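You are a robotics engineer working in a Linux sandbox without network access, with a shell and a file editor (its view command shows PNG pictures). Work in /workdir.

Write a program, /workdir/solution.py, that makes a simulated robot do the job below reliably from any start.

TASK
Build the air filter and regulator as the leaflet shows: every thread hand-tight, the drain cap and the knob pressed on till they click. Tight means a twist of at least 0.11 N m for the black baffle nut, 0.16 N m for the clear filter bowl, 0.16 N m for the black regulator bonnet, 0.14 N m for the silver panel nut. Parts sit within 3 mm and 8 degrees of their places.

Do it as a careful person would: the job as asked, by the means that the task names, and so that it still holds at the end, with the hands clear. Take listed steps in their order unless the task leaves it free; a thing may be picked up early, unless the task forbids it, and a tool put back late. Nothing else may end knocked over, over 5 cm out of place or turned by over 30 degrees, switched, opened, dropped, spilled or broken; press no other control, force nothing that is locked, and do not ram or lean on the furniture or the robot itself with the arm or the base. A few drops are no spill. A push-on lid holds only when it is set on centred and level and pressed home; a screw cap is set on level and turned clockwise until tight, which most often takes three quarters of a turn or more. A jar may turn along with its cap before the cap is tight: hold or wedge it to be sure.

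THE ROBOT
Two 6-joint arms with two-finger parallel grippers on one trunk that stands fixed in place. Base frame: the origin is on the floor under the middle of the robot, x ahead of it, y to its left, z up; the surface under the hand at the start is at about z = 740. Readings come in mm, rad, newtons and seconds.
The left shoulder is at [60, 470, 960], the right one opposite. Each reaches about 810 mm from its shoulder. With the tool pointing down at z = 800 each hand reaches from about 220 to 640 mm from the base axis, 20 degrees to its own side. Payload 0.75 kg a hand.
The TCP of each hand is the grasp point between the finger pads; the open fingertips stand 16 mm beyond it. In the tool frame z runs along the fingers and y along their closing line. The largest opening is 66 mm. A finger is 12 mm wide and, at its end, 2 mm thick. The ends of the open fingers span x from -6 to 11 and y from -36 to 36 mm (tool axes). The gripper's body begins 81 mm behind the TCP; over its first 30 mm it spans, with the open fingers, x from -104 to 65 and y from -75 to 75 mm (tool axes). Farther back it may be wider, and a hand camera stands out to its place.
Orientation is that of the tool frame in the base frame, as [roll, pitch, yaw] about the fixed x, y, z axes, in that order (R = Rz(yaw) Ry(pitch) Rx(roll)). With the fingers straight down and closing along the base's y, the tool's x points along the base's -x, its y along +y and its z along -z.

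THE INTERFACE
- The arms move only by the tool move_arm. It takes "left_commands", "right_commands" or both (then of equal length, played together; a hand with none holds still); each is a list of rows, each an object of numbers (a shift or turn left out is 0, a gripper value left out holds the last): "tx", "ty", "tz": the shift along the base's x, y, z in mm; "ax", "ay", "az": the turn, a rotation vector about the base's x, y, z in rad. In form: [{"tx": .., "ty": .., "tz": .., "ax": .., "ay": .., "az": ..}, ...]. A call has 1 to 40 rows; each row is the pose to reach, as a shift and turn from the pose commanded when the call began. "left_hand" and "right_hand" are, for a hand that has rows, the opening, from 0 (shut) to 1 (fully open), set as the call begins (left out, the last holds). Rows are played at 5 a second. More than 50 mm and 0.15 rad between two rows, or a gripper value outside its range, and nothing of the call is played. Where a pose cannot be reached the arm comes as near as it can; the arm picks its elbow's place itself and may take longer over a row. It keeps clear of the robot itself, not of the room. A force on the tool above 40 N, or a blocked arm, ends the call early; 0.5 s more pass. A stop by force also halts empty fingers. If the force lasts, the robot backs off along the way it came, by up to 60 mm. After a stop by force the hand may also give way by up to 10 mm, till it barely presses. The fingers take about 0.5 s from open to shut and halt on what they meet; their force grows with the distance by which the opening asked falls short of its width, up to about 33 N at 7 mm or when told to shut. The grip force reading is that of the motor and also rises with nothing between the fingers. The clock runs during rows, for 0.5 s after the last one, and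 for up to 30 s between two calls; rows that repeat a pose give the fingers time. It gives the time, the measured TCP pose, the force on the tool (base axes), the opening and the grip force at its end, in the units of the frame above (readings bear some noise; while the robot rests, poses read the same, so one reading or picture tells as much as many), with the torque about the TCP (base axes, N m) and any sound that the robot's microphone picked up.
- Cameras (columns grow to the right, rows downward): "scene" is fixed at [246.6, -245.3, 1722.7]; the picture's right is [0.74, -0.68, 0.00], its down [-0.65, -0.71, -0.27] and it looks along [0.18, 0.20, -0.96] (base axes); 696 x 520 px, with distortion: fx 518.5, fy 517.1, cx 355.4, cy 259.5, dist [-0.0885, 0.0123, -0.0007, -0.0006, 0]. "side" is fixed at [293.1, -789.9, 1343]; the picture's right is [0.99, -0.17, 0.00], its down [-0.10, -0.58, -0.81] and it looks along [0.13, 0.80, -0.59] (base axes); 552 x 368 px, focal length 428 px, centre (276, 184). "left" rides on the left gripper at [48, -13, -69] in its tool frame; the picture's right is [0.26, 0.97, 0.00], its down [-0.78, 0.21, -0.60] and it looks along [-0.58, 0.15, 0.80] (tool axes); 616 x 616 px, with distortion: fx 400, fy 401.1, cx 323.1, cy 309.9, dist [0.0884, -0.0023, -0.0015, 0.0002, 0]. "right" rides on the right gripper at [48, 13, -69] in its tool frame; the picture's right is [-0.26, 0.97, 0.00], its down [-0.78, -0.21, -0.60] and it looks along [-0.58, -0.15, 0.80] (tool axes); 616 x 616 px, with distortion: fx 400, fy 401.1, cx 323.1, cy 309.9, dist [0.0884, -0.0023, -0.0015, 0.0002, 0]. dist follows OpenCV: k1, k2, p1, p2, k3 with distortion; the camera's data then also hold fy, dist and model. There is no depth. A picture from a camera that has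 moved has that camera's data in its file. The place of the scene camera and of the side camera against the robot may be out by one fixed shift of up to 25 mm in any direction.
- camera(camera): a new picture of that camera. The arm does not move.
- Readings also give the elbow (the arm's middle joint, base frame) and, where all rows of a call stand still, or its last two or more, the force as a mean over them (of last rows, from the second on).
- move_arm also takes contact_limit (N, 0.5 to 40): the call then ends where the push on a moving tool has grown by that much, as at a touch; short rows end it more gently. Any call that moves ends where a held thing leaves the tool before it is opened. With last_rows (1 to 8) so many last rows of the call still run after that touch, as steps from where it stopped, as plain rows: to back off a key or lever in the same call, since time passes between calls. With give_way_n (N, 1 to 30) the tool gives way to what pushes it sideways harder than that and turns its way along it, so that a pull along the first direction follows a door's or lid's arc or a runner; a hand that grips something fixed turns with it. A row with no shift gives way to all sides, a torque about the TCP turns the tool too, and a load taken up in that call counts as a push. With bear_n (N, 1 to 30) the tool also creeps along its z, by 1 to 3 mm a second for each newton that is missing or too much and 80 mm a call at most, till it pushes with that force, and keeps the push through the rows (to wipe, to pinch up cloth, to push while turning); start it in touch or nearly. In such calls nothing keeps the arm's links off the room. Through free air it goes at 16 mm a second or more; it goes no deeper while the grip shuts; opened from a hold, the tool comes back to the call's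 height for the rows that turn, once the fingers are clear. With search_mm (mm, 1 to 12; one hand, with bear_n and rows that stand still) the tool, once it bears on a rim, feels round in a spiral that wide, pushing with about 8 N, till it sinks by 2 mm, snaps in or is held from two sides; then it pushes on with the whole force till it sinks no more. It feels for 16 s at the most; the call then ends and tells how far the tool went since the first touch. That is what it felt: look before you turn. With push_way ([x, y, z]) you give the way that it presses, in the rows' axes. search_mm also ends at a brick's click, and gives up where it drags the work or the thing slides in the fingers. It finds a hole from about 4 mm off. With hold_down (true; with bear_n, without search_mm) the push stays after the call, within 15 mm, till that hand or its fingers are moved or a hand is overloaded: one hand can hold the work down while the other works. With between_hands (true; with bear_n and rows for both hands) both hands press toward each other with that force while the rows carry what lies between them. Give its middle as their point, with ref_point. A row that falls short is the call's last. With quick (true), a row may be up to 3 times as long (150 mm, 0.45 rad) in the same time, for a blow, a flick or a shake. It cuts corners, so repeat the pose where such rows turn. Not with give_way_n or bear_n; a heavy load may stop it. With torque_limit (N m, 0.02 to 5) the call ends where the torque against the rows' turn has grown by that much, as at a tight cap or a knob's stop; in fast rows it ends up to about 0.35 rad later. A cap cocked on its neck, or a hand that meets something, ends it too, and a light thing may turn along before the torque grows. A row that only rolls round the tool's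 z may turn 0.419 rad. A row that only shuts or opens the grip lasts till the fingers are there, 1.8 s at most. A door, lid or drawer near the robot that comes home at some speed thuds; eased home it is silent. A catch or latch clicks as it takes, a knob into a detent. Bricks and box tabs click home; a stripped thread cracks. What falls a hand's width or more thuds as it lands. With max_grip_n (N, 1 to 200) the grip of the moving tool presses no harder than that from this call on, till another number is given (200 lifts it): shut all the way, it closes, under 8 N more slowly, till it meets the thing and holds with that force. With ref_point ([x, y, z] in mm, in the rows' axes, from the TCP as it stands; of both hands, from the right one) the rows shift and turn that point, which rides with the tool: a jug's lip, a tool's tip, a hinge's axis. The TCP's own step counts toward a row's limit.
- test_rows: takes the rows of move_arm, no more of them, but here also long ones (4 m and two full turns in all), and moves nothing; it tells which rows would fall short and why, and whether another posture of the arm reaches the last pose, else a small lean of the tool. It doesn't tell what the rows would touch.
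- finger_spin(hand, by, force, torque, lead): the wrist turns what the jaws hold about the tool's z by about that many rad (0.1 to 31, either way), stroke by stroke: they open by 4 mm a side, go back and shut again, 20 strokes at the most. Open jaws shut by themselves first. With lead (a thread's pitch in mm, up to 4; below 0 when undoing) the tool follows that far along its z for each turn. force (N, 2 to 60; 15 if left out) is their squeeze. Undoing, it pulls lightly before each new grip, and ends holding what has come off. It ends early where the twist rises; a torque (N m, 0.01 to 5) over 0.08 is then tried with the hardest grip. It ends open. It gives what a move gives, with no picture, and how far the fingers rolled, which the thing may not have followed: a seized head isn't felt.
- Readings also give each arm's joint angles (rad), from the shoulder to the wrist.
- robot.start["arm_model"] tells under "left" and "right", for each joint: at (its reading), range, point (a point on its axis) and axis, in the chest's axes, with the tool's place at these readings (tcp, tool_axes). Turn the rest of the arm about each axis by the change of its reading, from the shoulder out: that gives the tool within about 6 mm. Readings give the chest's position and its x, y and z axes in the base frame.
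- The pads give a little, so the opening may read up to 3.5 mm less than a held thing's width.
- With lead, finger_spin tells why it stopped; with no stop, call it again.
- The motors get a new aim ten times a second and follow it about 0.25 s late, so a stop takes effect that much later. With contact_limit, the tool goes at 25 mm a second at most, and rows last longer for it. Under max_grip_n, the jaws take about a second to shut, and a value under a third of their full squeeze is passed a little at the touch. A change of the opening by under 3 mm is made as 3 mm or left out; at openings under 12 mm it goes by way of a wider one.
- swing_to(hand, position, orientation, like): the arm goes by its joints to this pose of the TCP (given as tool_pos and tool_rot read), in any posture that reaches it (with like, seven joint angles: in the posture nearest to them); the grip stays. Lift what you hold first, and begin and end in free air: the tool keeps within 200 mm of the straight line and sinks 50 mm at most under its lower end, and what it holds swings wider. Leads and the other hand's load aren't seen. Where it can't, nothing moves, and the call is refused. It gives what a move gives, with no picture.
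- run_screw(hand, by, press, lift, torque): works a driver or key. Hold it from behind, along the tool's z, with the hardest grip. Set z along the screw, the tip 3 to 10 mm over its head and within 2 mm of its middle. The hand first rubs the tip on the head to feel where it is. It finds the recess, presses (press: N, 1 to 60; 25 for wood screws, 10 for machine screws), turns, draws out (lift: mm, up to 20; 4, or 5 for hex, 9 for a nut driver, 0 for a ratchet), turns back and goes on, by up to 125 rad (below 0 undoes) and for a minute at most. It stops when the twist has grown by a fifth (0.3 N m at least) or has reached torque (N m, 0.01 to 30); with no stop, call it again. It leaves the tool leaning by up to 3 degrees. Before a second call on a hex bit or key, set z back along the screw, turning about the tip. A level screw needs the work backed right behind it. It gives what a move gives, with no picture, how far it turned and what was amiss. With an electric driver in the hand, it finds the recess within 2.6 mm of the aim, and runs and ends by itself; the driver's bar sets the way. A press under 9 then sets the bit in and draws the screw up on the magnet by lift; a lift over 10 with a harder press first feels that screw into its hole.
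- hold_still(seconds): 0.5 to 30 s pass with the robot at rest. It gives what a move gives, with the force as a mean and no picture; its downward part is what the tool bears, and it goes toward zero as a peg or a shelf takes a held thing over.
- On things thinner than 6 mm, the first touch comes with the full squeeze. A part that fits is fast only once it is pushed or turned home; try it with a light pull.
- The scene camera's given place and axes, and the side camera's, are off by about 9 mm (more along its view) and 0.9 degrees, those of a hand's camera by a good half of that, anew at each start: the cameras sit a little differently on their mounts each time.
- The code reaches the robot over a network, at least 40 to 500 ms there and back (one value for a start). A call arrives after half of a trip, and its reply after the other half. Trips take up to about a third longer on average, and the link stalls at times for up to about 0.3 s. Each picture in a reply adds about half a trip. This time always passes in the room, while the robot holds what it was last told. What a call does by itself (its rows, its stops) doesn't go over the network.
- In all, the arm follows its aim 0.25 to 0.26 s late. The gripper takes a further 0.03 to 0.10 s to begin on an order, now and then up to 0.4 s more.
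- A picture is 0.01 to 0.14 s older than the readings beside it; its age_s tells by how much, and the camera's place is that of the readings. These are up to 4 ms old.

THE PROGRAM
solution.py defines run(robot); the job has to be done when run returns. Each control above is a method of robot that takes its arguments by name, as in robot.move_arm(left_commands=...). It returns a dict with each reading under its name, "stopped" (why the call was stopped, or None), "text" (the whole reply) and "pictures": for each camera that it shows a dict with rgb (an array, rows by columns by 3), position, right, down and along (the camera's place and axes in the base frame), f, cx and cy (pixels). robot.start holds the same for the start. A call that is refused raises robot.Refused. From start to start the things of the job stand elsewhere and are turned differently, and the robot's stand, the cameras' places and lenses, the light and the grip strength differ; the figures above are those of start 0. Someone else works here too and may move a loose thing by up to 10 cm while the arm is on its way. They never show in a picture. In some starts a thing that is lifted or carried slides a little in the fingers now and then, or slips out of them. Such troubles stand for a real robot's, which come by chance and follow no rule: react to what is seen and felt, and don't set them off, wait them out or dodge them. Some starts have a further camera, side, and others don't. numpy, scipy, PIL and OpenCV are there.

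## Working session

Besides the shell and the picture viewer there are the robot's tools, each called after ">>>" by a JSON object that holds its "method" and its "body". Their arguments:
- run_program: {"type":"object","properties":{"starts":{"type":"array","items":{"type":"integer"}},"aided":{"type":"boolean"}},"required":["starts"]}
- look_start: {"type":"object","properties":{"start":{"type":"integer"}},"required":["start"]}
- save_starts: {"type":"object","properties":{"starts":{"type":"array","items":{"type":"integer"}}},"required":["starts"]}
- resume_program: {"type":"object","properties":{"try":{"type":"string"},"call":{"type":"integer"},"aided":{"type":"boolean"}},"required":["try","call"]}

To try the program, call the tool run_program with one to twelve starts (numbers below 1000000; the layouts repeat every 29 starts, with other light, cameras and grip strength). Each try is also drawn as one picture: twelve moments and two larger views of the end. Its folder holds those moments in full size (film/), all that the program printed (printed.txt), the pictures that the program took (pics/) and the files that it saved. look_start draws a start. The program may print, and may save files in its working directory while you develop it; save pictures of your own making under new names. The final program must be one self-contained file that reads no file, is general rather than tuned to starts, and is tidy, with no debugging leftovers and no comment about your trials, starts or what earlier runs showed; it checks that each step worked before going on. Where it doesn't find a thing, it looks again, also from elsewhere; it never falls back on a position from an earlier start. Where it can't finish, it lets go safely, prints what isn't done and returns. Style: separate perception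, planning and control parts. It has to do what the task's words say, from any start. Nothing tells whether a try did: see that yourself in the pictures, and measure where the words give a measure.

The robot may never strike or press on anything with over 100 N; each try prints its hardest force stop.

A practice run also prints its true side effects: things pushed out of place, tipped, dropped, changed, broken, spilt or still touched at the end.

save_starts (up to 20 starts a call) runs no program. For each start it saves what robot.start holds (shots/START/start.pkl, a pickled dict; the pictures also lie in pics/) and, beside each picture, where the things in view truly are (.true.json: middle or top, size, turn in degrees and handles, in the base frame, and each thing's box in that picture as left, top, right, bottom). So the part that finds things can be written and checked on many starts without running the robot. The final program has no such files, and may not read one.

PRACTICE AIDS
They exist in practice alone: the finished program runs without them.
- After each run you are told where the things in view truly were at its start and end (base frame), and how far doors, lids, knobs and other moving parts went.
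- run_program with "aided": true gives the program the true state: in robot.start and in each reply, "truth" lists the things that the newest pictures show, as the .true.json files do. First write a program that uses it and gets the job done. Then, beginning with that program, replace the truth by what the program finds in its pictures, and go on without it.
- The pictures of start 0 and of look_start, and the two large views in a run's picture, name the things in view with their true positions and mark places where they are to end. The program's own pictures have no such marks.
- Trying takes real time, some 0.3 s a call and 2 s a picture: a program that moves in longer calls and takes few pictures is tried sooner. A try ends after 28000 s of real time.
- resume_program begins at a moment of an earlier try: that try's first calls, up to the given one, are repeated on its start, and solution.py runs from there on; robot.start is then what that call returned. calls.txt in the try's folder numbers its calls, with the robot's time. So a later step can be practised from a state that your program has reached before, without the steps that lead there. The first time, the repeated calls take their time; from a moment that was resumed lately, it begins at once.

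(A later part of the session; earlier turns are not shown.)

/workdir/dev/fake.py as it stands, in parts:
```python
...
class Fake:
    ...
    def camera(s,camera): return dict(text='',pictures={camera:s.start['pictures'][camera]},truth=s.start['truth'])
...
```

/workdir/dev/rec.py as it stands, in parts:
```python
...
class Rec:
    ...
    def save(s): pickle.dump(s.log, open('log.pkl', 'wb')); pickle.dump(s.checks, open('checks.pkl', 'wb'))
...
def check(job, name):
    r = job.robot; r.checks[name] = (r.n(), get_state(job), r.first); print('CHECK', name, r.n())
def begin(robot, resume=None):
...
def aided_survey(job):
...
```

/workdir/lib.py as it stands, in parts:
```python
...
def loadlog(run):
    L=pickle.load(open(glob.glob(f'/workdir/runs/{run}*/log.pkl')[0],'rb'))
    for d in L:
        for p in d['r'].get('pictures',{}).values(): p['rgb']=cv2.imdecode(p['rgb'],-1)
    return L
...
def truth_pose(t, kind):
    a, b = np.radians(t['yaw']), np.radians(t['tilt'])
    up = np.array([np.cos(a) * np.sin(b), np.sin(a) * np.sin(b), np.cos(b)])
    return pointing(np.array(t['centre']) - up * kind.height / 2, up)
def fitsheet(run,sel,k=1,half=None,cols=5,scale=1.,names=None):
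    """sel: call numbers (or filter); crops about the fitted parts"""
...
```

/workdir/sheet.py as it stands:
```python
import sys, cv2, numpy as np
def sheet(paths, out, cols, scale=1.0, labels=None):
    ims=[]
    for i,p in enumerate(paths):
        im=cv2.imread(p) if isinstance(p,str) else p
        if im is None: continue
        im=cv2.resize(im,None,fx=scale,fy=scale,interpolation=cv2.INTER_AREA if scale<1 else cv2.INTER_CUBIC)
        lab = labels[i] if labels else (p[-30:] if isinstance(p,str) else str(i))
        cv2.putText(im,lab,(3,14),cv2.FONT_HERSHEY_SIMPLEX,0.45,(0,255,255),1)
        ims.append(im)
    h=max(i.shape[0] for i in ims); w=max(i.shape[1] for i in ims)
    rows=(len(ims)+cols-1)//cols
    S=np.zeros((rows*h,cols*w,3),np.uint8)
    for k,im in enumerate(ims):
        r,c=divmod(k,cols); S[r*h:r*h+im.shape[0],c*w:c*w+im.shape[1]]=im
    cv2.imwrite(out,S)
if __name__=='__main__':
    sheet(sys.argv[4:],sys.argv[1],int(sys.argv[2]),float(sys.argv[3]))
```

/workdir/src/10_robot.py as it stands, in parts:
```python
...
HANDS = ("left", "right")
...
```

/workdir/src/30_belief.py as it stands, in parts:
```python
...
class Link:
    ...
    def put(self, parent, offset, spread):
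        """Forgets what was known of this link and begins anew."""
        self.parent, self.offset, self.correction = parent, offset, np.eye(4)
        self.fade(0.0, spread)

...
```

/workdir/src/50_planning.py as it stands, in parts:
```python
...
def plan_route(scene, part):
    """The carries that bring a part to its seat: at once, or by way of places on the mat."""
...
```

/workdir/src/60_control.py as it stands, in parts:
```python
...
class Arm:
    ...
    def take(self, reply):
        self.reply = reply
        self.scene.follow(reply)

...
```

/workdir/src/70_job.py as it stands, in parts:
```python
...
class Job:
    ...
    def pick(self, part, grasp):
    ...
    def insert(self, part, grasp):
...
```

```bash
cd /workdir && cat src/50_planning.py src/60_control.py
```

```text
# =====================================================================================
# Planning: where the gripper has room, and how a part gets from where it is to its seat
# =====================================================================================

TILTS = np.radians(np.arange(-150, 151, 5))
SPINS = np.radians(np.arange(0, 360, 10))
FINGER_GAP = 7.0


class Obstacles:
    """The room, the body and the known parts, as upright columns."""

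    def __init__(self, scene, without=None):
        things = [(ROOM_SHAPES, np.eye(4)), (BODY_SHAPES + STANDS + LEAFLET, scene.body.pose)]
        things += [(part.shapes, part.pose) for part in scene.parts if part.known and part is not without]
        self.columns = np.array([column for shapes, pose in things for shape in shapes
                                 for column in shape.columns(pose)], np.float32)

    @staticmethod
    def beside(columns, points):
        x, y, heading, length, width, rounding, _ = columns.T
        dx, dy = points[..., :1] - x, points[..., 1:2] - y
        along = np.abs(dx * np.cos(heading) + dy * np.sin(heading)) - length + rounding
        across = np.abs(dy * np.cos(heading) - dx * np.sin(heading)) - width + rounding
        return np.hypot(np.maximum(along, 0), np.maximum(across, 0)) - rounding

    def distance(self, points):
        """How far each point is from the nearest column, up to 30 mm."""
        points, nearest = points.astype(np.float32), np.full(points.shape[:-1], 30, np.float32)
        middle = points.reshape(-1, 3).mean(0)
        spread = np.linalg.norm(points[..., :2] - middle[:2], axis=-1).max()
        for column in self.columns[self.beside(self.columns, middle) < spread + 30]:
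            low = points[..., 2] < column[6] + 30
            beside, above = self.beside(column, points[low])[:, 0], points[low][:, 2] - column[6]
            nearest[low] = np.minimum(nearest[low], np.where(
                beside > 0, np.hypot(beside, np.maximum(above, 0)), above))
        return nearest

    def level(self, points, radius):
        """The top of whatever stands within the radius of each point."""
        return np.where(self.beside(self.columns, points) < radius, self.columns[:, 6], 0).max(-1)


@lru_cache(maxsize=None)
def gripper_skin(hand, opening):
    """Points on the gripper, and how much room each wants."""
    fingers = [shape.skin(9) for shape in finger_shapes(opening)]
    points = np.vstack(fingers + [shape.skin(14) for shape in GRIPPER_SHAPES[hand]])
    points = points[points[:, 2] > -150]
    return points, np.clip(0.06 * (17 - points[:, 2]), 0.2, 5)


def crowding(obstacles, hand, opening, tools):
    """The cost of having the gripper in each of these poses."""
    points, wanted = gripper_skin(hand, round(opening))
    room = obstacles.distance(points @ np.swapaxes(tools[:, :3, :3], 1, 2) + tools[:, None, :3, 3]) - wanted
    tips = points[:, 2] > 10
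    cost = 2 * np.exp(-room[:, ~tips].min(1) / 4) + np.exp(-room[:, tips].min(1) / 1.5)
    return np.where(room.min(1) > 0, cost, np.inf)


def strain(angles):
    """The cost of an arm's posture: it is least sure when stretched, or with its wrist wound up."""
    cost = (6 * np.maximum(1.1 - angles[..., 2], 0) ** 2 + 4 * np.maximum(0.5 - angles[..., 4], 0) ** 2
            + 0.05 * (angles[..., 3] ** 2 + angles[..., 5] ** 2))
    return np.where(joint_room(angles) > 0, cost, np.inf)


@dataclass
class Grasp:
    """The pinch lies on the part's axis. The tool leans from that axis by the tilt, toward the spin."""
    hand: str
    hold: tuple
    tilt: float
    spin: float

    @property
    def width(self):
        return 2 * self.hold[1]

    @property
    def opening(self):
        return min(self.width + 2 * FINGER_GAP, FULL_OPENING)

    @property
    def pinch(self):
        return np.array([3.3, 0, 17 - self.hold[2]])

    @property
    def tool(self):
        """In the part's frame."""
        return frame(UP * self.hold[0], tool_axes(self.spin, self.tilt)) @ frame(-self.pinch)


class Access:
    """How well a part in some pose can be taken or left: costs and best spins by hand, hold and tilt."""

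    def __init__(self, scene, obstacles, kind, pose, lift=40.0, tilts=(-3, 3)):
        self.kind, self.pose = kind, pose
        self.costs = np.full((len(HANDS), len(kind.holds), len(TILTS), len(SPINS)), np.inf)
        tilt, spin = np.meshgrid(TILTS, SPINS, indexing="ij")
        for (i, hand), (j, hold) in product(enumerate(HANDS), enumerate(kind.holds)):
            grasps = Grasp(hand, hold, tilt, spin)
            tools = pose @ grasps.tool
            lean, slope = np.arccos(np.clip(-tools[..., 2, 2], -1, 1)), np.abs(tools[..., 2, 1])
            fit = (lean < 1.1) & (slope < 0.35) & (tilt > tilts[0]) & (tilt < tilts[1])
            tools = tools[fit]
            angles_for = scene.hands[hand].angles_for
            cost = (np.maximum(strain(angles_for(tools)), strain(angles_for(shifted(tools, lift * UP))))
                    + lean[fit] ** 2 + 10 * slope[fit] ** 2)
            open_ = np.isfinite(cost)
            if open_.any():
                cost[open_] += crowding(obstacles, hand, grasps.opening, tools[open_])
            self.costs[i, j][fit] = cost
        self.best = self.costs.min(-1)

    def grasp(self, index):
        hand, hold, tilt = index
        return Grasp(HANDS[hand], self.kind.holds[hold], TILTS[tilt], SPINS[self.costs[index].argmin()])


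class Transfer:
    """One carry: the best way to take a part from one pose and leave it in another."""

    EFFORT = 1.5

    def __init__(self, source, goal):
        costs = source.best + goal.best
        index = np.unravel_index(costs.argmin(), costs.shape)
        self.cost = costs[index] + self.EFFORT
        self.take, self.leave, self.goal = source.grasp(index), goal.grasp(index), goal


def free_spots(scene, obstacles, radius, count):
    """Roomy places on the mat, well apart."""
    grid = np.array(list(product(np.arange(-160, 90, 12), np.arange(-270, 310, 12), [0])))
    grid = apply(scene.body.pose, grid[(grid > MAT.low + radius + 8)[:, :2].all(1)
                                       & (grid < MAT.high - radius - 8)[:, :2].all(1)])
    grid[:, 2] = MAT_TOP
    standing = obstacles.columns[obstacles.columns[:, 6] > MAT_TOP + 2]
    room, spots = obstacles.beside(standing, grid).min(1), []
    while len(spots) < count and room.max() > radius + 12:
        spots.append(grid[room.argmax()])
        room[np.linalg.norm(grid - spots[-1], axis=1) < 70] = 0
    return spots


def plan_route(scene, part):
    """The carries that bring a part to its seat: at once, or by way of places on the mat."""
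    kind, obstacles = part.kind, Obstacles(scene, without=part)
    access = partial(Access, scene, obstacles, kind)
    here = access(part.pose)
    seat = access(scene.seat_of(kind), lift=kind.entry - kind.seat + 15, tilts=(-0.01, 0.9))

    def cost(route):
        return sum(transfer.cost for transfer in route)

    routes = [[Transfer(here, seat)]]
    if cost(routes[0]) > 7:
        stands = [access(frame(spot)) for spot in free_spots(scene, obstacles, kind.radius, 7)]
        routes += [[Transfer(here, stand), Transfer(stand, seat)] for stand in stands]
        if min(map(cost, routes)) > 12:
            for spot, heading in product(free_spots(scene, obstacles, part.reach, 4), SPINS[::4]):
                way = about_z(heading)[:, 0]
                bed = access(pointing(spot + UP * kind.radius - way * kind.height / 2, way))
                routes += [[Transfer(here, bed), Transfer(bed, stand), Transfer(stand, seat)] for stand in stands]
    route = min(routes, key=cost)
    return route if np.isfinite(cost(route)) else None


def cruise_height(scene, held):
    """The height of the tool at which it, and what it holds, pass over everything."""
    top = max([scene.body.pose[2, 3] + STUD_TOP] + [
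        column[-1] for part in scene.parts if part.known and part is not held
        for column in part.kind.shape.columns(part.pose)])
    return top + 45 + (0 if held is None else np.linalg.norm(held.seen_from(held.parent)[:3, 3]))


def flight(model, goal, height):
    """Joint angles that take a tool straight up to the height, across, and straight down to the goal."""
    def climb(tool):
        rise = max(height - tool[2, 3], 0)
        return shifted(tool, np.outer(np.linspace(0, rise, int(rise / 25) + 2), UP))

    up, down = climb(model.tool.pose), climb(goal)[::-1]
    ends = model.angles_for(np.array([up[-1], down[0]]))
    across = model.truly_at(np.linspace(*ends, int(np.abs(ends[1] - ends[0]).max() / 0.12) + 2))
    across[:, 2, 3] = np.maximum(across[:, 2, 3], np.linspace(*across[[0, -1], 2, 3], len(across)))
    poses = np.concatenate([up, across, down])
    moves = np.r_[False, np.abs(np.diff(poses, axis=0)).max((1, 2)) > 0.02]
    return np.clip(model.angles_for(poses[moves] if moves.any() else poses[-1:]), *JOINT_RANGE)


def plan_view(scene, hand, point, distance, elevation, heading=None):
    """A tool pose from which its camera sees a point above the fingers, as near to the wish as may be."""
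    model, obstacles = scene.hands[hand], Obstacles(scene)
    outward = np.arctan2(*(point - SHOULDER[hand])[1::-1])
    wish = outward if heading is None else heading
    far, tilt, spin = (grid.ravel() for grid in np.meshgrid(
        distance * np.array([1, 1.15, 1.35, 1.7]), np.radians(np.arange(-25, 66, 5)),
        outward + np.radians(np.arange(-70, 71, 10))))
    camera = model.camera.seen_from(model.tool)
    sight = camera[:3, :3] @ unit([0, -0.36, 1])
    tools = frame(point, tool_axes(spin, tilt)) @ frame(-camera[:3, 3] - np.outer(far, sight))
    steepness = np.arcsin(-(tools[:, :3, :3] @ sight)[:, 2])
    cost = (0.3 * strain(model.angles_for(tools)) + 8 * (steepness - elevation) ** 2
            + 2 * wrap(spin - wish) ** 2 + 3 * (far / distance - 1))
    order = np.argsort(cost)[:120]
    points, _ = gripper_skin(hand, round(FULL_OPENING))
    for index in order[np.isfinite(cost[order])]:
        if obstacles.distance(apply(tools[index], points)).min() > 22:
            return tools[index]
    return None


def parking(hand):
    return frame(SHOULDER[hand] + [230, 90 * SENSE[hand], 60], tool_axes(0.35 * SENSE[hand], 0.2))


def aligned(tool, part, goal):
    """Where a tool must be for a part, which now has this pose with it, to stand at the goal."""
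    tool = swung(tool, part[:3, 3], turn_between(part[:3, 2], goal[:3, 2]))
    return shifted(tool, goal[:3, 3] - part[:3, 3])


# =====================================================================================
# Control: the arms
# =====================================================================================

class Setback(Exception):
    """A step did not go as planned."""


def usual_lags(angles):
    """How far each joint rests from its aim after falling, and after rising."""
    out = (UPPER_ARM * np.sin(angles[1] + ELBOW_BEND) + FOREARM * np.sin(angles[1] + angles[2])) / 1000
    return np.array([[3, 8 + 73 * out, 13.5, 3, 3.5, 3.2], [-2.4, -9 + 28 * out, 0, -3, -2.5, -3]]) / 1000


class Arm:
    """Moves a hand to true poses. Each joint trails its aim by a lag that depends on the way
    it last moved, so the aim is led by that much, and the lags are learnt as it goes."""

    ROWS_PER_CALL = 20

    def __init__(self, robot, scene, hand):
        self.robot, self.scene, self.hand, self.model = robot, scene, hand, scene.hands[hand]
        self.learnt = np.zeros((2, 6))
        self.aim, self.reply, self.held = None, robot.start, None

    @property
    def pose(self):
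        return self.model.tool.pose

    def take(self, reply):
        self.reply = reply
        self.scene.follow(reply)

    def look(self):
        return Picture(self.robot.camera(camera=self.hand)["pictures"][self.hand])

    def swing(self, angles):
        """Goes through free air to these angles, after which the aim is known exactly."""
        tool = tool_at(self.hand, angles)
        place = {"position": tool[:3, 3].round(1).tolist(),
                 "orientation": Rotation.from_matrix(tool[:3, :3]).as_euler("xyz").round(3).tolist()}
        self.take(self.robot.swing_to(hand=self.hand, like=np.insert(angles, 2, 0).tolist(), **place))
        rotation = Rotation.from_euler("xyz", place["orientation"]).as_matrix()
        self.aim = joints_for(self.hand, frame(place["position"], rotation))

    def paced(self, aims, pace):
        """The aims with more in between, so that no row is too long."""
        rows, last = [], self.aim
        for aim in aims:
            for count in range(1, 200):
                between = np.linspace(last, aim, count + 1)
                tools = tool_at(self.hand, between)
                steps = np.array([difference(*pair) for pair in zip(tools[1:], tools)])
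                if (np.linalg.norm(steps.reshape(-1, 2, 3), axis=2) < [pace, 0.14]).all():
                    break
            rows.extend(between[1:])
            last = aim
        return rows

    def play(self, aims, pace=45, **options):
        aims = self.paced(aims, pace)
        for first in range(0, len(aims), self.ROWS_PER_CALL):
            batch, origin = aims[first:first + self.ROWS_PER_CALL], tool_at(self.hand, self.aim)
            rows = [dict(zip(("tx", "ty", "tz", "ax", "ay", "az"),
                             difference(tool_at(self.hand, aim), origin).tolist())) for aim in batch]
            self.take(self.robot.move_arm(**{self.hand + "_commands": rows}, **options))
            self.aim = batch[-1]

    def follow(self, path, rest=2, pace=45, free=True):
        """Leads the joints along a path of angles."""
        last, joints = self.model.angles, np.arange(6)
        lag, rising, asked, aims = last - self.aim, np.zeros(6, int), np.zeros(6, bool), []
        for angles in path:
            moving = np.abs(angles - last) > 3e-4
            rising, asked = np.where(moving, angles > last, rising), asked | moving
            wanted = np.where(asked, (usual_lags(angles) + self.learnt)[rising, joints], lag)
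            if np.abs(wanted - lag).max() > 0.012:
                aims.append(last - lag - 0.8 * (wanted - lag))
            lag, last = wanted, np.where(moving, angles, last)
            aims.append(last - lag)
        self.play(aims + aims[-1:] * rest, pace)
        if free and rest:
            self.learnt[rising, joints] += 0.25 * asked * np.clip(self.model.angles - last, -0.01, 0.01)

    def slide(self, goal, stride=20.0, **how):
        """Moves the tool in a straight line."""
        start = self.pose
        step = difference(goal, start)
        count = int(max(np.linalg.norm(step[:3]) / stride, np.linalg.norm(step[3:]) / 0.12)) + 1
        line = np.array([nudged(start, step * share) for share in np.arange(1, count + 1) / count])
        self.follow(self.model.angles_for(line), **how)

    def fly(self, goal):
        self.follow(flight(self.model, goal, cruise_height(self.scene, self.held)))

    def park(self):
        if np.linalg.norm(self.pose[:3, 3] - parking(self.hand)[:3, 3]) > 40:
            self.fly(parking(self.hand))

    def set_fingers(self, opening, force=200):
        self.play([self.aim] * (7 if opening == 0 else 3),
                  **{self.hand + "_hand": float(opening / FULL_OPENING), "max_grip_n": force})
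```

```bash
cd /workdir && cat src/70_job.py dev/rec.py dev/e7.py dev/e8.py lib.py mk.sh dev/fake.py dev/plan1.py
```

```text
# =====================================================================================
# The job
# =====================================================================================

class Job:
    def __init__(self, robot):
        self.robot, self.scene = robot, Scene(robot.start)
        self.arms = {hand: Arm(robot, self.scene, hand) for hand in HANDS}

    def other(self, arm):
        return next(other for other in self.arms.values() if other is not arm)

    def look(self, arm, *parts):
        """Takes a picture and says, for each of these parts, whether it showed as expected."""
        picture = arm.look()
        self.scene.sight(arm.hand, picture, self.scene.body, 0.6)
        return [self.scene.sight(arm.hand, picture, part) is not None for part in parts]

    def pick(self, part, grasp):
        arm, model = self.arms[grasp.hand], self.scene.hands[grasp.hand]
        self.other(arm).park()
        arm.set_fingers(grasp.opening)
        over = max(column[-1] for column in part.kind.shape.columns(part.pose)) - apply(part.pose, UP * grasp.hold[0])[2]
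        arm.fly(shifted(part.pose @ grasp.tool, UP * (over + 35)))
        seen = self.look(arm, part)
        arm.slide(shifted(part.pose @ grasp.tool, UP * (over + 12)))
        seen += self.look(arm, part)
        if not any(seen):
            raise Setback("it is not where it was")
        arm.slide(shifted(part.pose @ grasp.tool, UP * 4), stride=8)
        self.look(arm, part)
        arm.slide(part.pose @ grasp.tool)
        self.trace("pick", difference(arm.pose, part.pose @ grasp.tool))
        arm.set_fingers(0, part.kind.squeeze)
        self.trace("width", model.opening, grasp.width, arm.reply[arm.hand + "_grasp_force"])
        self.scene.pinched(arm.hand, part, grasp.pinch)
        arm.held, before = part, part.seen_from(model.tool)
        arm.slide(shifted(arm.pose, UP * 25), stride=8)
        seen = self.look(arm, part)
        self.trace("held", seen, difference(part.seen_from(model.tool), before))

    def bring(self, arm, goal, **how):
        arm.slide(aligned(arm.pose, arm.held.pose, goal), **how)

    def release(self, arm, grasp):
        part = arm.held
        part.hang_on(self.scene.room)
        part.loosen((0.7, 0.7, 1.5, 0.02, 0.02, 0))
        arm.set_fingers(grasp.opening)
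        arm.held = None

    def insert(self, part, grasp):
        arm, kind, scene = self.arms[grasp.hand], part.kind, self.scene
        helper = self.other(arm)
        hover = scene.seat_of(kind, kind.entry + 22)
        tool = hover @ grasp.tool
        arm.fly(aligned(tool, tool @ part.seen_from(arm.model.tool), hover))
        self.look(arm, part)
        across = grasp.spin - SENSE[arm.hand] * np.pi / 2
        view = plan_view(scene, helper.hand, scene.seat_of(kind, kind.entry)[:3, 3], 230, 0.35, across)
        helper.set_fingers(FULL_OPENING)
        helper.fly(view)
        self.look(helper, part)
        for above in (9, 3):
            self.bring(arm, scene.seat_of(kind, kind.entry + above))
            seen = self.look(arm, part) + self.look(helper, part)
            self.trace("at", above, seen, self.off(part))
        for height in np.r_[np.arange(kind.entry - 4, kind.seat, -12), kind.seat - 3]:
            self.bring(arm, scene.seat_of(kind, height), stride=3, free=False)
            self.trace("down", height, self.off(part), arm.reply[arm.hand + "_ft_force"])
            if self.off(part)[2] > height + 3:
                break
        self.look(arm, part), self.look(helper, part)
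        self.trace("end", self.off(part))
        self.release(arm, grasp)
        arm.slide(shifted(arm.pose, UP * 30), stride=8)
        seen = self.look(arm, part) + self.look(helper, part)
        self.trace("left", seen, self.off(part))

    def off(self, part):
        pose = part.seen_from(self.scene.body)
        return np.r_[pose[:3, 3] - part.kind.axis, np.degrees(pose[:2, 2])]


# ---- dev only ----
import pickle, time, re, glob
np.set_printoptions(suppress=True, linewidth=200, precision=1)
class Rec:
    """records all calls"""
    def __init__(s, robot): s._r = robot; s.start = robot.start; s.Refused = robot.Refused; s.log = [dict(f='start', k={}, r=s._slim(robot.start))]; s.note = {}; s.base = 0; s.checks = {}
    def _slim(s, r):
        d = dict(r); d['pictures'] = {c: {**p, 'rgb': cv2.imencode('.png', p['rgb'])[1]} for c, p in r.get('pictures', {}).items()}
        return d
    def n(s): return s.base + len(s.log) - 1
    def __getattr__(s, f):
        def call(**k):
            r = getattr(s._r, f)(**k); s.log.append(dict(f=f, k=k, r=s._slim(r), note=dict(s.note), n=s.n() + 1, fits=[]))
            odd = [l for l in r['text'].split('\n') if not re.match(r'(left|right)[_ ]|time_s|chest|truth', l) and l.strip()] if f != 'camera' else []
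            if r.get('stopped') or odd: print('!!', s.n(), f, r.get('stopped'), str(odd)[:300])
            return r
        return call
    def save(s): pickle.dump(s.log, open('log.pkl', 'wb')); pickle.dump(s.checks, open('checks.pkl', 'wb'))
def truth_pose(t, kind):
    a, b = np.radians(t['yaw']), np.radians(t['tilt'])
    up = np.array([np.cos(a) * np.sin(b), np.sin(a) * np.sin(b), np.cos(b)])
    return pointing(np.array(t['centre']) - up * kind.height / 2, up)
def _fmt(x):
    if isinstance(x, np.ndarray) and x.shape == (6,): x = x * np.repeat([1, 57.3], 3)
    return str(np.round(x, 1)) if isinstance(x, (float, np.floating)) else str(x)
def _trace(self, *a): print(' ', self.robot.n(), *map(_fmt, a))
Job.trace = _trace
REC = []
_fit = Scene.fit
def _logged_fit(self, hand, picture, link):
    cam = self.hands[hand].camera; before = link.seen_from(cam); s = _fit(self, hand, picture, link)
    if REC and 'fits' in REC[0].log[-1]:
        f = EdgeFit(picture, link.shapes, self.blockers(hand, link)); pose = before if s is None else s.pose
        REC[0].log[-1]['fits'].append(dict(name=link.kind.name if isinstance(link, Part) else 'body', before=before, pose=pose, doubt=self.belief.doubt(cam, link),
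            support=s and s.support, surprise=s and s.surprise, px=picture.project(apply(pose, f.outline(pose)[:, 0])), state=get_state(REC[1]) if isinstance(link, Part) and False else None,
            camera=cam.pose, parts=[p.pose if p.known else None for p in self.parts], body=self.body.pose, tools={h: (m.tool.pose, m.opening) for h, m in self.hands.items()}))
    return s
Scene.fit = _logged_fit
def get_state(job):
    B = job.scene.belief; ix = {id(l): i for i, l in enumerate(B.links)}
    plain = lambda o, skip=(): {k: v for k, v in vars(o).items() if isinstance(v, (bool, int, float, str, np.ndarray, type(None))) and k not in skip}
    return pickle.loads(pickle.dumps(dict(cov=B.covariance, links=[(ix.get(id(l.parent)), plain(l, ('parent',))) for l in B.links],
        hands={h: plain(m) for h, m in job.scene.hands.items()}, arms={h: (plain(a, ('held',)), ix.get(id(a.held))) for h, a in job.arms.items()})))
def set_state(job, st):
    B = job.scene.belief; B.covariance = st['cov']
    for l, (p, d) in zip(B.links, st['links']): l.parent = None if p is None else B.links[p]; vars(l).update(d)
    for h, m in job.scene.hands.items(): vars(m).update(st['hands'][h]); m.tool.shapes = finger_shapes(round(m.opening, 1))
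    for h, a in job.arms.items(): vars(a).update(st['arms'][h][0]); i = st['arms'][h][1]; a.held = None if i is None else B.links[i]
def check(job, name):
    r = job.robot; r.checks[name] = (r.n(), get_state(job), r.first); print('CHECK', name, r.n())
def begin(robot, resume=None):
    robot = Rec(robot); robot.first = robot.log[0]['r']
    if resume:
        n, st, first = pickle.load(open(glob.glob('/workdir/runs/%s*/checks.pkl' % resume[0])[0], 'rb'))[resume[1]]
        now = robot.start; robot.first = first
        robot.start = {**first, 'pictures': {c: {**p, 'rgb': cv2.imdecode(p['rgb'], -1)} for c, p in first['pictures'].items()}}
    job = Job(robot); REC[:] = [robot, job]
    if resume:
        set_state(job, st); robot.base = n
        if 'left_tool_pos' in now:
            print('resumed', [np.abs(difference(read_pose(now, h), job.scene.hands[h].read)).max().round(2) for h in HANDS]); job.scene.follow(now)
    return job
def aided_survey(job):
    sc, robot = job.scene, job.robot
    for h, arm in job.arms.items():
        ok = sc.sight_fingers(h, Picture(robot.start['pictures'][h]))
        arm.swing(joints_for(h, parking(h)))
        if not ok: print('fingers', h, sc.sight_fingers(h, arm.look()))
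    T = {t['name']: t for t in robot.start['truth']}
    T.update({t['name']: t for t in robot.camera(camera='scene')['truth']})
    o = np.array(T['clear filter bowl']['centre'][:2]) - [540, 190]
    sc.body.put(None, frame((490 + o[0], -15 + o[1], 754)), (5, 5, 0.3, .001, .001, .01))
    for p in sc.parts:
        t = T[p.kind.name]; p.known = True
        p.put(sc.room, truth_pose(t, p.kind), (2, 2, .4, .004, .004, 0) if t['tilt'] == 0 else (2, 2, 2, .06, .06, 0))
    for h, arm in job.arms.items():
        job.other(arm).park()
        for dist, el, dh in ((300, 1.0, 0), (220, .5, .5), (220, .6, -.5)):
            pt = apply(sc.body.pose, UP * 50); arm.fly(plan_view(sc, h, pt, dist, el, np.arctan2(*(pt - SHOULDER[h])[1::-1]) + dh)); job.look(arm)
RESUME=None
def run(robot):
    job=begin(robot,RESUME)
    try: go(job)
    finally: job.robot.save()
def go(job):
    if not RESUME: aided_survey(job)
    for i,p in enumerate(job.scene.parts[:7]):
        if RESUME and i<RESUME[1]: continue
        check(job,i); r=plan_route(job.scene,p); t=r[0]
        print(p.kind.name,len(r),t.take.hand,np.degrees([t.take.tilt,t.take.spin,t.leave.spin]))
        job.pick(p,t.take); job.insert(p,t.leave)
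    check(job,7)
def run(robot):
    job=begin(robot)
    try: go(job)
    finally: job.robot.save()
def go(job):
    sc, robot = job.scene, job.robot; out=[]
    for h, arm in job.arms.items():
        ok = sc.sight_fingers(h, Picture(robot.start['pictures'][h]))
        arm.swing(joints_for(h, parking(h)))
        if not ok: out.append(('fingers', h, sc.sight_fingers(h, arm.look())))
    out.append(sc.sight_body_from_afar(Picture(robot.camera(camera='scene')['pictures']['scene'])))
    for h, arm in job.arms.items():
        job.other(arm).park(); s=-SENSE[h]
        for pt, dist, el, hd in (((0,0,50),330, 1.0, None), ((0,0,50),260, .6, 0), ((60,0,0),300,1.2,-s*1.0), ((-130,0,0),330,1.4,0), ((-130,s*280,0),330,1.4,0), ((70,s*280,0),330,1.4,0)):
            arm.fly(plan_view(sc, h, apply(sc.body.pose,pt), dist, el, hd)); job.look(arm); out.append(round(robot.log[-1]['fits'][0]['support'] or 0,1))
    print(*out)
import glob as _g, json, pickle, glob, time, sys, os
for _f in sorted(_g.glob('/workdir/src/*.py')): exec(compile(open(_f).read(),_f,'exec'))
sys.path.insert(0,'/workdir')
from sheet import sheet
np.set_printoptions(suppress=True,linewidth=200,precision=2)
def truth(s):
    th={}
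    for f in glob.glob(f'/workdir/shots/{s}/pics/*.true.json'):
        for t in json.load(open(f))['things']: th[t['name']]=t
    return th
def start(s): return pickle.load(open(f'/workdir/shots/{s}/start.pkl','rb'))
def draw(pic,uv,k=1,col=(0,255,255),box=None,gamma=0.7,im=None):
    if box is None: box=(0,0,pic.rgb.shape[1],pic.rgb.shape[0])
    if im is None:
        a=np.pad(pic.rgb,((400,400),(400,400),(0,0)))[box[1]+400:box[3]+400,box[0]+400:box[2]+400,::-1]
        im=cv2.resize((255*(a/255.)**gamma).astype('u1'),None,fx=k,fy=k,interpolation=cv2.INTER_CUBIC)
    for u,v in np.asarray(uv).reshape(-1,2):
        if abs(u)<5000 and abs(v)<5000: cv2.circle(im,(int(round(((u-box[0]+.5)*k-.5)*16)),int(round(((v-box[1]+.5)*k-.5)*16))),10 if k<2 else 16,col,-1,cv2.LINE_AA,4)
    return im
def loadlog(run):
    L=pickle.load(open(glob.glob(f'/workdir/runs/{run}*/log.pkl')[0],'rb'))
    for d in L:
        for p in d['r'].get('pictures',{}).values(): p['rgb']=cv2.imdecode(p['rgb'],-1)
    return L
def wire(pic,T,corners,im,k=1,col=(0,255,255)):
    c=np.asarray(corners,float)
    for i in range(len(c)):
        for j in range(i):
            if (np.abs(c[i]-c[j])>1e-6).sum()==1:
                P=pic.project(apply(T,np.linspace(c[i],c[j],8)))
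                cv2.polylines(im,[np.rint((P+.5)*k).astype(np.int32)],False,col,1,cv2.LINE_AA)
    return im
def box_corners(low, high): return np.array(list(product(*zip(low, high))), float)
def truth_pose(t, kind):
    a, b = np.radians(t['yaw']), np.radians(t['tilt'])
    up = np.array([np.cos(a) * np.sin(b), np.sin(a) * np.sin(b), np.cos(b)])
    return pointing(np.array(t['centre']) - up * kind.height / 2, up)
def fitsheet(run,sel,k=1,half=None,cols=5,scale=1.,names=None):
    """sel: call numbers (or filter); crops about the fitted parts"""
    L=loadlog(run); ims=[]; lab=[]
    for d in L:
        if d['f']!='camera' or not (sel(d) if callable(sel) else d['n'] in sel): continue
        h=d['k']['camera']; pic=Picture(d['r']['pictures'][h]); F=[f for f in d['fits'] if f['name']!='body']
        box=None
        if half and F and len(F[-1]['px']): c=F[-1]['px'].mean(0).astype(int); box=(c[0]-half,c[1]-half,c[0]+half,c[1]+half)
        elif half: continue
        im=draw(pic,[],k,box=box)
        for f in d['fits']: im=draw(pic,f['px'],k,(0,255,255) if f['name']=='body' else (0,0,255),box,im=im)
        ims.append(im); lab.append('%d%s '%(d['n'],h[0])+' '.join('%s %.2f/%.0f'%(f['name'].split()[-1][:4],f['support'] or 0,f['surprise'] or 0) for f in d['fits']))
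    sheet(ims,'/workdir/v/a.png',cols,scale,lab)
#!/bin/sh
# usage: sh mk.sh dev/eN.py
cat src/*.py dev/rec.py "$@" > solution.py
# kinematic stand-in for the robot, to catch coding slips
from lib import *
class Fake:
    Refused=type('Refused',(Exception,),{})
    def __init__(s,n):
        s.start=start(n); s.start['truth']=list(truth(n).values()); s.T={h:read_pose(s.start,h) for h in HANDS}; s.op={h:66. for h in HANDS}; s.calls=0; s.rows=0
    def rep(s):
        r=dict(text='',stopped=None,time_s=0); s.calls+=1
        for h in HANDS: r.update({h+'_tool_pos':s.T[h][:3,3],h+'_tool_rot':Rotation.from_matrix(s.T[h][:3,:3]).as_euler('xyz'),h+'_grip_width':s.op[h],h+'_grasp_force':0.,h+'_ft_force':[0,0,0],h+'_wrist_torque':[0,0,0]})
        return r
    def camera(s,camera): return dict(text='',pictures={camera:s.start['pictures'][camera]},truth=s.start['truth'])
    def swing_to(s,hand,position,orientation,like): s.T[hand]=frame(position,Rotation.from_euler('xyz',orientation).as_matrix()); return s.rep()
    def move_arm(s,**k):
        for h in HANDS:
            if h+'_commands' in k: s.T[h]=nudged(s.T[h],np.array(list(k[h+'_commands'][-1].values()))); s.rows+=len(k[h+'_commands'])
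            if h+'_hand' in k: s.op[h]=66*k[h+'_hand']
        return s.rep()
os.makedirs('/tmp/f',exist_ok=True); src=open('solution.py').read(); os.chdir('/tmp/f'); G={'__name__':'__main__'}; exec(compile(src,'solution.py','exec'),G)
G['Scene'].sight=lambda *a,**k:True
f=Fake(0); G['run'](f); print(f.calls,f.rows)
from lib import *
def setup(s):
    t=truth(s); sc=Scene(start(s)); o=np.array(t['clear filter bowl']['centre'][:2])-[540,190]
    sc.body.put(None,frame((490+o[0],-15+o[1],754)),0)
    for p in sc.parts: p.put(None,truth_pose(t[p.kind.name],p.kind),0); p.known=True
    return sc,o
def sweep(starts,thr=6.5):
  for s in starts:
    sc,o=setup(s); out=[]; t0=time.time()
    for p in sc.parts:
        r=plan_route(sc,p); nm=p.kind.name.split()[-2][:2]+p.kind.name.split()[-1][:4]
        if r is None: out.append(nm+':NONE')
        elif len(r)>1 or r[0].cost>thr: out.append(nm+':'+'>'.join('%s%d/%.0f'%(x.take.hand[0],round(np.degrees(x.take.tilt)),x.cost) for x in r))
        p.put(None,sc.seat_of(p.kind),0)
    print(s,o,'%.0fs'%(time.time()-t0),' '.join(out),flush=True)
```

View /workdir/start0/pics/000_scene.png

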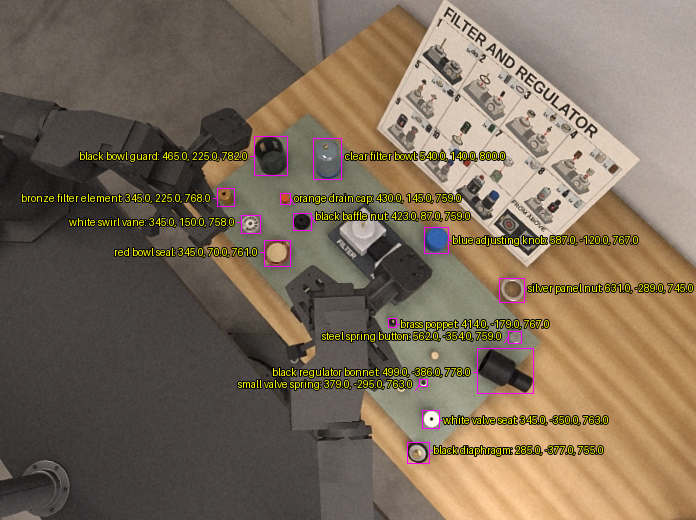

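```bash
cd /workdir && cat > dev/e9.py <<'E'
RESUME=None
def run(robot):
    job=begin(robot,RESUME)
    try: go(job)
    finally: job.robot.save()
def refind(job,p):
    T={t['name']:t for t in job.robot.camera(camera='scene')['truth']}
    for h in HANDS: T.update({t['name']:t for t in job.robot.camera(camera=h)['truth']})
    t=T[p.kind.name]; p.put(job.scene.room, truth_pose(t, p.kind), (2, 2, .4, .004, .004, 0) if t['tilt'] == 0 else (2, 2, 2, .06, .06, 0))
def go(job):
    if not RESUME: aided_survey(job)
    for i,p in enumerate(job.scene.parts[:7]):
        if RESUME and i<RESUME[1]: continue
        check(job,i)
        for k in range(2):
            r=plan_route(job.scene,p); t=r[0]
            print(p.kind.name,len(r),t.take.hand,np.degrees([t.take.tilt,t.take.spin,t.leave.spin]))
            try: job.pick(p,t.take); break
            except Setback: print('refind'); refind(job,p)
        job.insert(p,t.leave)
    check(job,7)
E
sh mk.sh dev/e9.py && python3 - < dev/fake.py | tail -3
```

```text
  252 left [True, True] [ 0.2  0.2 83.5 -0.1 -0.1]
CHECK 7 252
147 1127
```

>>> {"method": "run_program", "body": {"starts": [0], "aided": true}}

```text
start 0: the program crashed; ended at 175 s after 113 calls; force stops 1, the hardest at 48 N; side effects: none; picture: runs/013_start0/film.png
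truly, at the start (base frame, mm): red bowl seal middle [345.0, 70.0, 761.0], turned -90.0 degrees; white swirl vane middle [345.0, 150.0, 758.0], turned -90.0 degrees; bronze filter element middle [345.0, 225.0, 768.0], turned -90.0 degrees; black bowl guard middle [465.0, 225.0, 782.0], turned -90.0 degrees; small valve spring middle [379.0, -295.0, 763.0], turned -123.0 degrees; brass poppet middle [414.0, -179.0, 767.0], turned 104.0 degrees; white valve seat middle [345.0, -350.0, 763.0], turned -90.0 degrees; black diaphragm middle [285.0, -377.0, 755.0], turned -58.0 degrees; green main spring middle [308.0, -112.0, 768.0], turned 42.0 degrees; steel spring button middle [562.0, -354.0, 759.0], turned 127.0 degrees; black baffle nut middle [423.0, 87.0, 759.0], turned -124.0 degrees; clear filter bowl middle [540.0, 140.0, 800.0], turned -90.0 degrees; orange drain cap middle [430.0, 145.0, 759.0], turned -90.0 degrees; black regulator bonnet middle [499.0, -386.0, 778.0], turned -69.0 degrees; silver panel nut middle [631.0, -289.0, 745.0], turned -159.0 degrees; blue adjusting knob middle [587.0, -120.0, 767.0], turned -140.0 degrees
truly, at the end (base frame, mm): red bowl seal middle [344.0, 69.0, 761.0], turned -87.0 degrees; white swirl vane middle [345.0, 150.0, 758.0], turned -90.0 degrees; bronze filter element middle [345.0, 225.0, 768.0], turned -90.0 degrees; black bowl guard middle [465.0, 225.0, 782.0], turned -90.0 degrees; small valve spring middle [490.0, -112.0, 815.0], turned -118.0 degrees; brass poppet middle [414.0, -179.0, 767.0], turned 104.0 degrees; white valve seat middle [345.0, -350.0, 763.0], turned -90.0 degrees; black diaphragm middle [285.0, -377.0, 755.0], turned -58.0 degrees; green main spring middle [308.0, -112.0, 768.0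], turned 42.0 degrees; steel spring button middle [562.0, -354.0, 759.0], turned 127.0 degrees; black baffle nut middle [423.0, 87.0, 759.0], turned -124.0 degrees; clear filter bowl middle [540.0, 140.0, 800.0], turned -90.0 degrees; orange drain cap middle [430.0, 145.0, 759.0], turned -90.0 degrees; black regulator bonnet middle [504.0, -384.0, 778.0], turned 14.0 degrees; silver panel nut middle [631.0, -289.0, 745.0], turned -159.0 degrees; blue adjusting knob middle [587.0, -120.0, 767.0], turned -140.0 degrees
4]
!! 72 move_arm None ['stops so far: 1, the hardest at 48 N']
  74 at 3 [False, False] [  1.1  -1.2 116.1  -1.4  -0.6]
!! 75 move_arm None ['stops so far: 1, the hardest at 48 N']
!! 76 move_arm None ['stops so far: 1, the hardest at 48 N']
  76 down 58.2 [  3.2  -0.5 116.8  -2.1  -1.4] [-3.6, -5.4, 23.9]
  78 end [  2.8  -0.8 116.6  -2.   -1.4]
!! 79 move_arm None ['stops so far: 1, the hardest at 48 N']
!! 80 move_arm None ['stops so far: 1, the hardest at 48 N']
  82 left [False, False] [  2.8  -0.8 116.6  -2.   -1.4]
CHECK 2 82
brass poppet 1 right [ 10. 220.  40.]
!! 83 move_arm None ['stops so far: 1, the hardest at 48 N']
!! 84 move_arm None ['stops so far: 1, the hardest at 48 N']
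!! 85 move_arm None ['stops so far: 1, the hardest at 48 N']
!! 87 move_arm None ['stops so far: 1, the hardest at 48 N']
!! 89 move_arm None ['stops so far: 1, the hardest at 48 N']
!! 91 move_arm None ['stops so far: 1, the hardest at 48 N']
  91 pick [-1.5 -1.6 34.   0.  -0.6 -0. ]
!! 92 move_arm None ['stops so far: 1, the hardest at 48 N']
  92 width 0.0 15.0 1.4
!! 93 move_arm None ['stops so far: 1, the hardest at 48 N']
  94 held [False] [ 0.  0.  0. -0. -0. -0.]
!! 95 move_arm None ['stops so far: 1, the hardest at 48 N']
!! 97 move_arm None ['stops so far: 1, the hardest at 48 N']
!! 98 move_arm None ['stops so far: 1, the hardest at 48 N']
!! 99 move_arm None ['stops so far: 1, the hardest at 48 N']
!! 101 move_arm None ['stops so far: 1, the hardest at 48 N']
  103 at 9 [False, False] [ -1.1   2.  109.7  -0.6  -0.2]
!! 104 move_arm None ['stops so far: 1, the hardest at 48 N']
  106 at 3 [False, False] [  0.7   0.5 103.3  -0.6  -0.2]
!! 107 move_arm None ['stops so far: 1, the hardest at 48 N']
  107 down 68.0 [-0.2 -0.3 92.8 -0.3 -0.1] [-0.3, -0.5, 3.3]
  109 end [-0.4 -0.5 92.8 -0.3 -0.1]
!! 110 move_arm None ['stops so far: 1, the hardest at 48 N']
!! 111 move_arm None ['stops so far: 1, the hardest at 48 N']
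  113 left [False, False] [-0.4 -0.5 92.9 -0.3 -0.1]
CHECK 3 113
Traceback (most recent call last):
  File "solution.py", line 1393, in run
    try: go(job)
         ~~^^^^^
  File "solution.py", line 1405, in go
    r=plan_route(job.scene,p); t=r[0]
                                 ~^^^
TypeError: 'NoneType' object is not subscriptable
```

```bash
cd /workdir && head -60 runs/013_start0/printed.txt | grep -v "stops so far: 1, the hardest at 48 N'\]$" | cut -c1-400; sed -i "s/(left|right)\[_ \]|time_s|chest|truth/(left|right)[_ ]|time_s|chest|truth|stops so far/" dev/rec.py
```

```text
CHECK 0 18
small valve spring 1 right [  5. 200.  40.]
  26 pick [ 0.5  0.9  0.7 -0.  -0.1  0.2]
  27 width 12.6 12.3 4.9
  29 held [True] [-0.8 -0.2 -0.2  0.  -0.1 -0. ]
  39 at 9 [True, True] [-1.5 -1.2 71.2  0.5 -0.1]
  42 at 3 [True, True] [-0.1 -0.1 65.7 -0.  -0.2]
  43 down 58.2 [-0.1  0.6 56.7 -0.1 -0.1] [3.0, 2.2, 4.4]
  44 down 47.0 [ 0.8  0.7 50.2 -0.3 -0.3] [2.0, 2.8, 6.4]
  46 end [ 0.8  0.9 50.3 -0.3 -0.3]
  50 left [True, True] [ 0.6  0.6 49.9 -0.3 -0.4]
CHECK 1 50
red bowl seal 1 right [20. 50. 50.]
  60 pick [-1.  -1.3 -1.8 -0.3  0.4 -0. ]
  61 width 48.3 50.2 9.1
!! 62 move_arm stopped in row 6 (right hand): the held thing left the tool; the commanded pose is now the measured one ['stopped in row 6 (right hand): the held thing left the tool; the commanded pose is now the measured one']
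  63 held [False] [ 0.  0. -0.  0.  0. -0.]
!! 64 move_arm stopped in row 16 (right hand): the force on the tool passed its limit at 48 N (the readings are from after the stop); the commanded pose is now the measured one ['stops so far: 1, the hardest at 48 N', 'stopped in row 16 (right hand): the force on the tool passed its limit at 48 N (the readings are from after the stop); the commanded pose is now the measured one']
  71 at 9 [False, False] [  0.6   0.3 116.4  -1.1  -0.4]
  74 at 3 [False, False] [  1.1  -1.2 116.1  -1.4  -0.6]
  76 down 58.2 [  3.2  -0.5 116.8  -2.1  -1.4] [-3.6, -5.4, 23.9]
  78 end [  2.8  -0.8 116.6  -2.   -1.4]
  82 left [False, False] [  2.8  -0.8 116.6  -2.   -1.4]
CHECK 2 82
brass poppet 1 right [ 10. 220.  40.]
  91 pick [-1.5 -1.6 34.   0.  -0.6 -0. ]
  92 width 0.0 15.0 1.4
  94 held [False] [ 0.  0.  0. -0. -0. -0.]
  103 at 9 [False, False] [ -1.1   2.  109.7  -0.6  -0.2]
  106 at 3 [False, False] [  0.7   0.5 103.3  -0.6  -0.2]
  107 down 68.0 [-0.2 -0.3 92.8 -0.3 -0.1] [-0.3, -0.5, 3.3]
  109 end [-0.4 -0.5 92.8 -0.3 -0.1]
  113 left [False, False] [-0.4 -0.5 92.9 -0.3 -0.1]
CHECK 3 113
Traceback (most recent call last):
```

View /workdir/runs/013_start0/film.png

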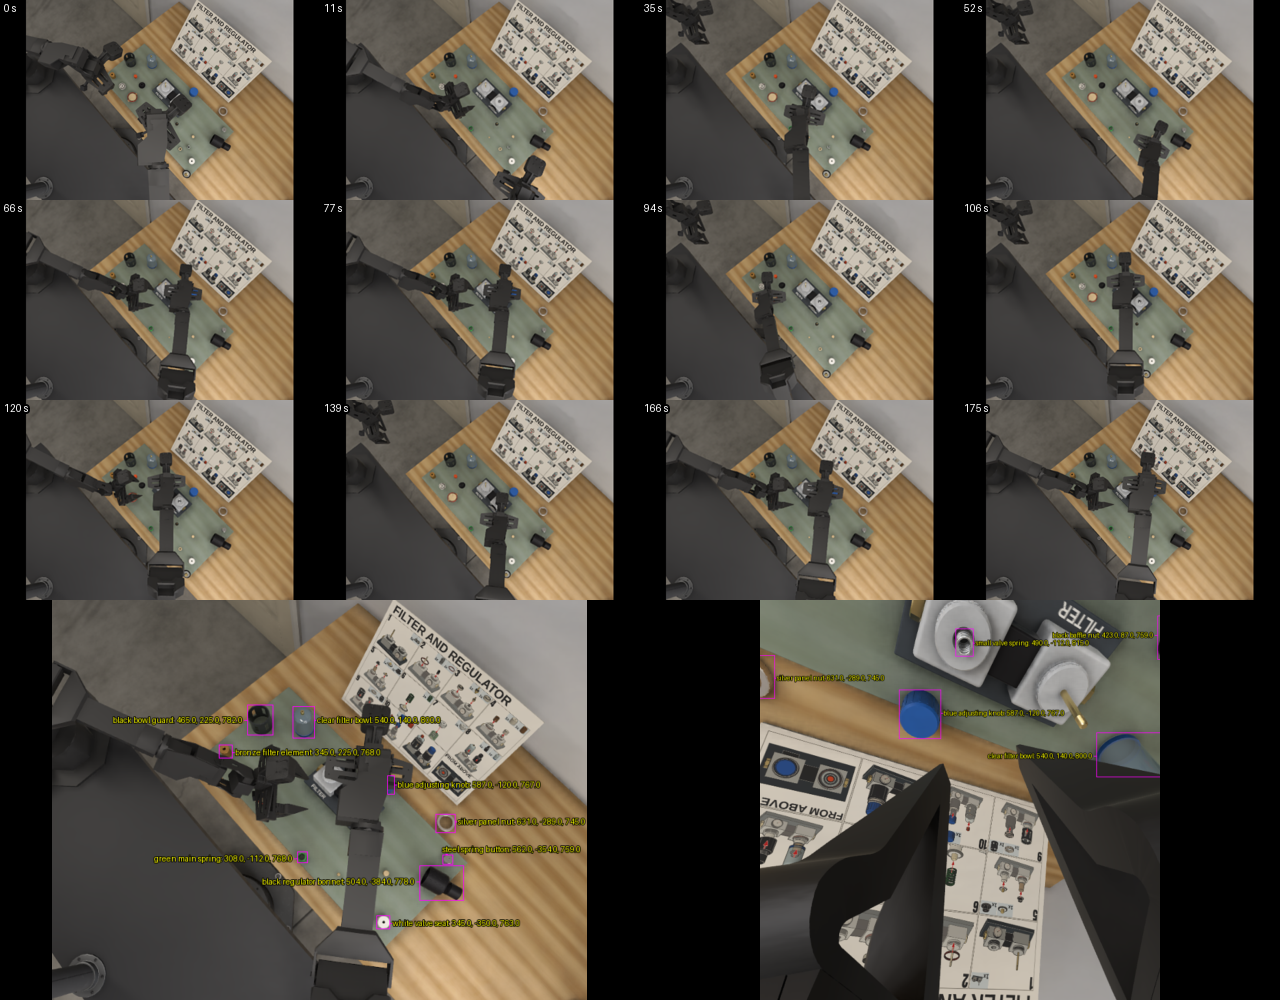

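```bash
cd /workdir && python3 - <<'E'
from lib import *
fitsheet('013',[23,25,29,39,38,42,45,46,54,56,58,59,63],k=2,half=110,cols=4,scale=.8)
L=loadlog('013')
for d in L[50:65]:
    print(d['n'],d['f'],{k:v for k,v in d['k'].items() if 'commands' not in k},d['r'].get('right_tool_pos'),d['r'].get('right_grip_width'),d['r'].get('right_grasp_force'),d['r'].get('right_ft_force'))
print(L[62]['r']['text'][:1200])
E
```

```text
50 camera {'camera': 'left'} None None None None
51 move_arm {} [494.6, -113.2, 860.2] 26.7 0.1 [-0.1, -0.8, -5.5]
52 move_arm {} [494.6, -113.2, 860.2] 26.7 0.0 [-0.3, -0.6, -6.0]
53 move_arm {'right_hand': 0.9727272727272728, 'max_grip_n': 200} [494.6, -113.2, 860.2] 64.8 0.0 [1.9, 0.9, -5.4]
54 move_arm {} [346.6, 65.3, 810.3] 64.8 0.1 [0.9, 2.9, 2.8]
55 camera {'camera': 'right'} None None None None
56 move_arm {} [350.0, 63.7, 787.4] 64.8 0.0 [0.2, 3.1, 2.5]
57 camera {'camera': 'right'} None None None None
58 move_arm {} [349.4, 63.7, 777.4] 64.8 0.0 [1.8, 1.8, 3.5]
59 camera {'camera': 'right'} None None None None
60 move_arm {} [347.6, 63.3, 772.4] 64.8 0.0 [-3.0, -7.4, 3.2]
61 move_arm {'right_hand': 0.0, 'max_grip_n': 6} [347.3, 64.2, 771.7] 48.3 9.1 [-0.8, -2.6, 3.3]
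62 move_arm {} [347.2, 65.7, 796.8] 29.1 0.1 [-0.9, -3.3, 0.2]
63 camera {'camera': 'right'} None None None None
64 move_arm {} [489.5, -20.9, 883.7] 0.0 5.2 [-3.7, -3.6, 0.1]
time_s: 100.3
left_tool_pos: [288.4, 381.3, 1019.5]
left_tool_rot: [-3.096, 0.192, 2.807]
left_ft_force: [3.0, -1.3, 3.3]
left_wrist_torque: [0.12, 0.24, -0.02]
left_grip_width: 66.0
left_grasp_force: 0.1
left_joint angles: [0.333, -0.497, 0.0, 2.192, 0.049, 1.257, -0.017]
left_elbow: [-26.0, 500.0, 1252.0]
right_tool_pos: [347.2, 65.7, 796.8]
right_tool_rot: [-3.103, 0.318, -2.229]
right_ft_force: [-0.9, -3.3, 0.2]
right_wrist_torque: [0.17, -0.13, 0.05]
right_grip_width: 29.1
right_grasp_force: 0.1
right_joint angles: [1.11, 0.894, 0.0, 1.072, -0.127, 0.878, 0.271]
right_elbow: [180.0, -227.0, 1102.0]
right joints allow a turn about the tool's z of: [2.793, -3.316]
chest position: [-0.0, 0.0, 960.1]
chest axes: [[1.0, 0.0, 0.0], [0.0, 1.0, 0.0], [0.0, 0.0, 1.0]]
stopped in row 6 (right hand): the held thing left the tool; the commanded pose is now the measured one
```

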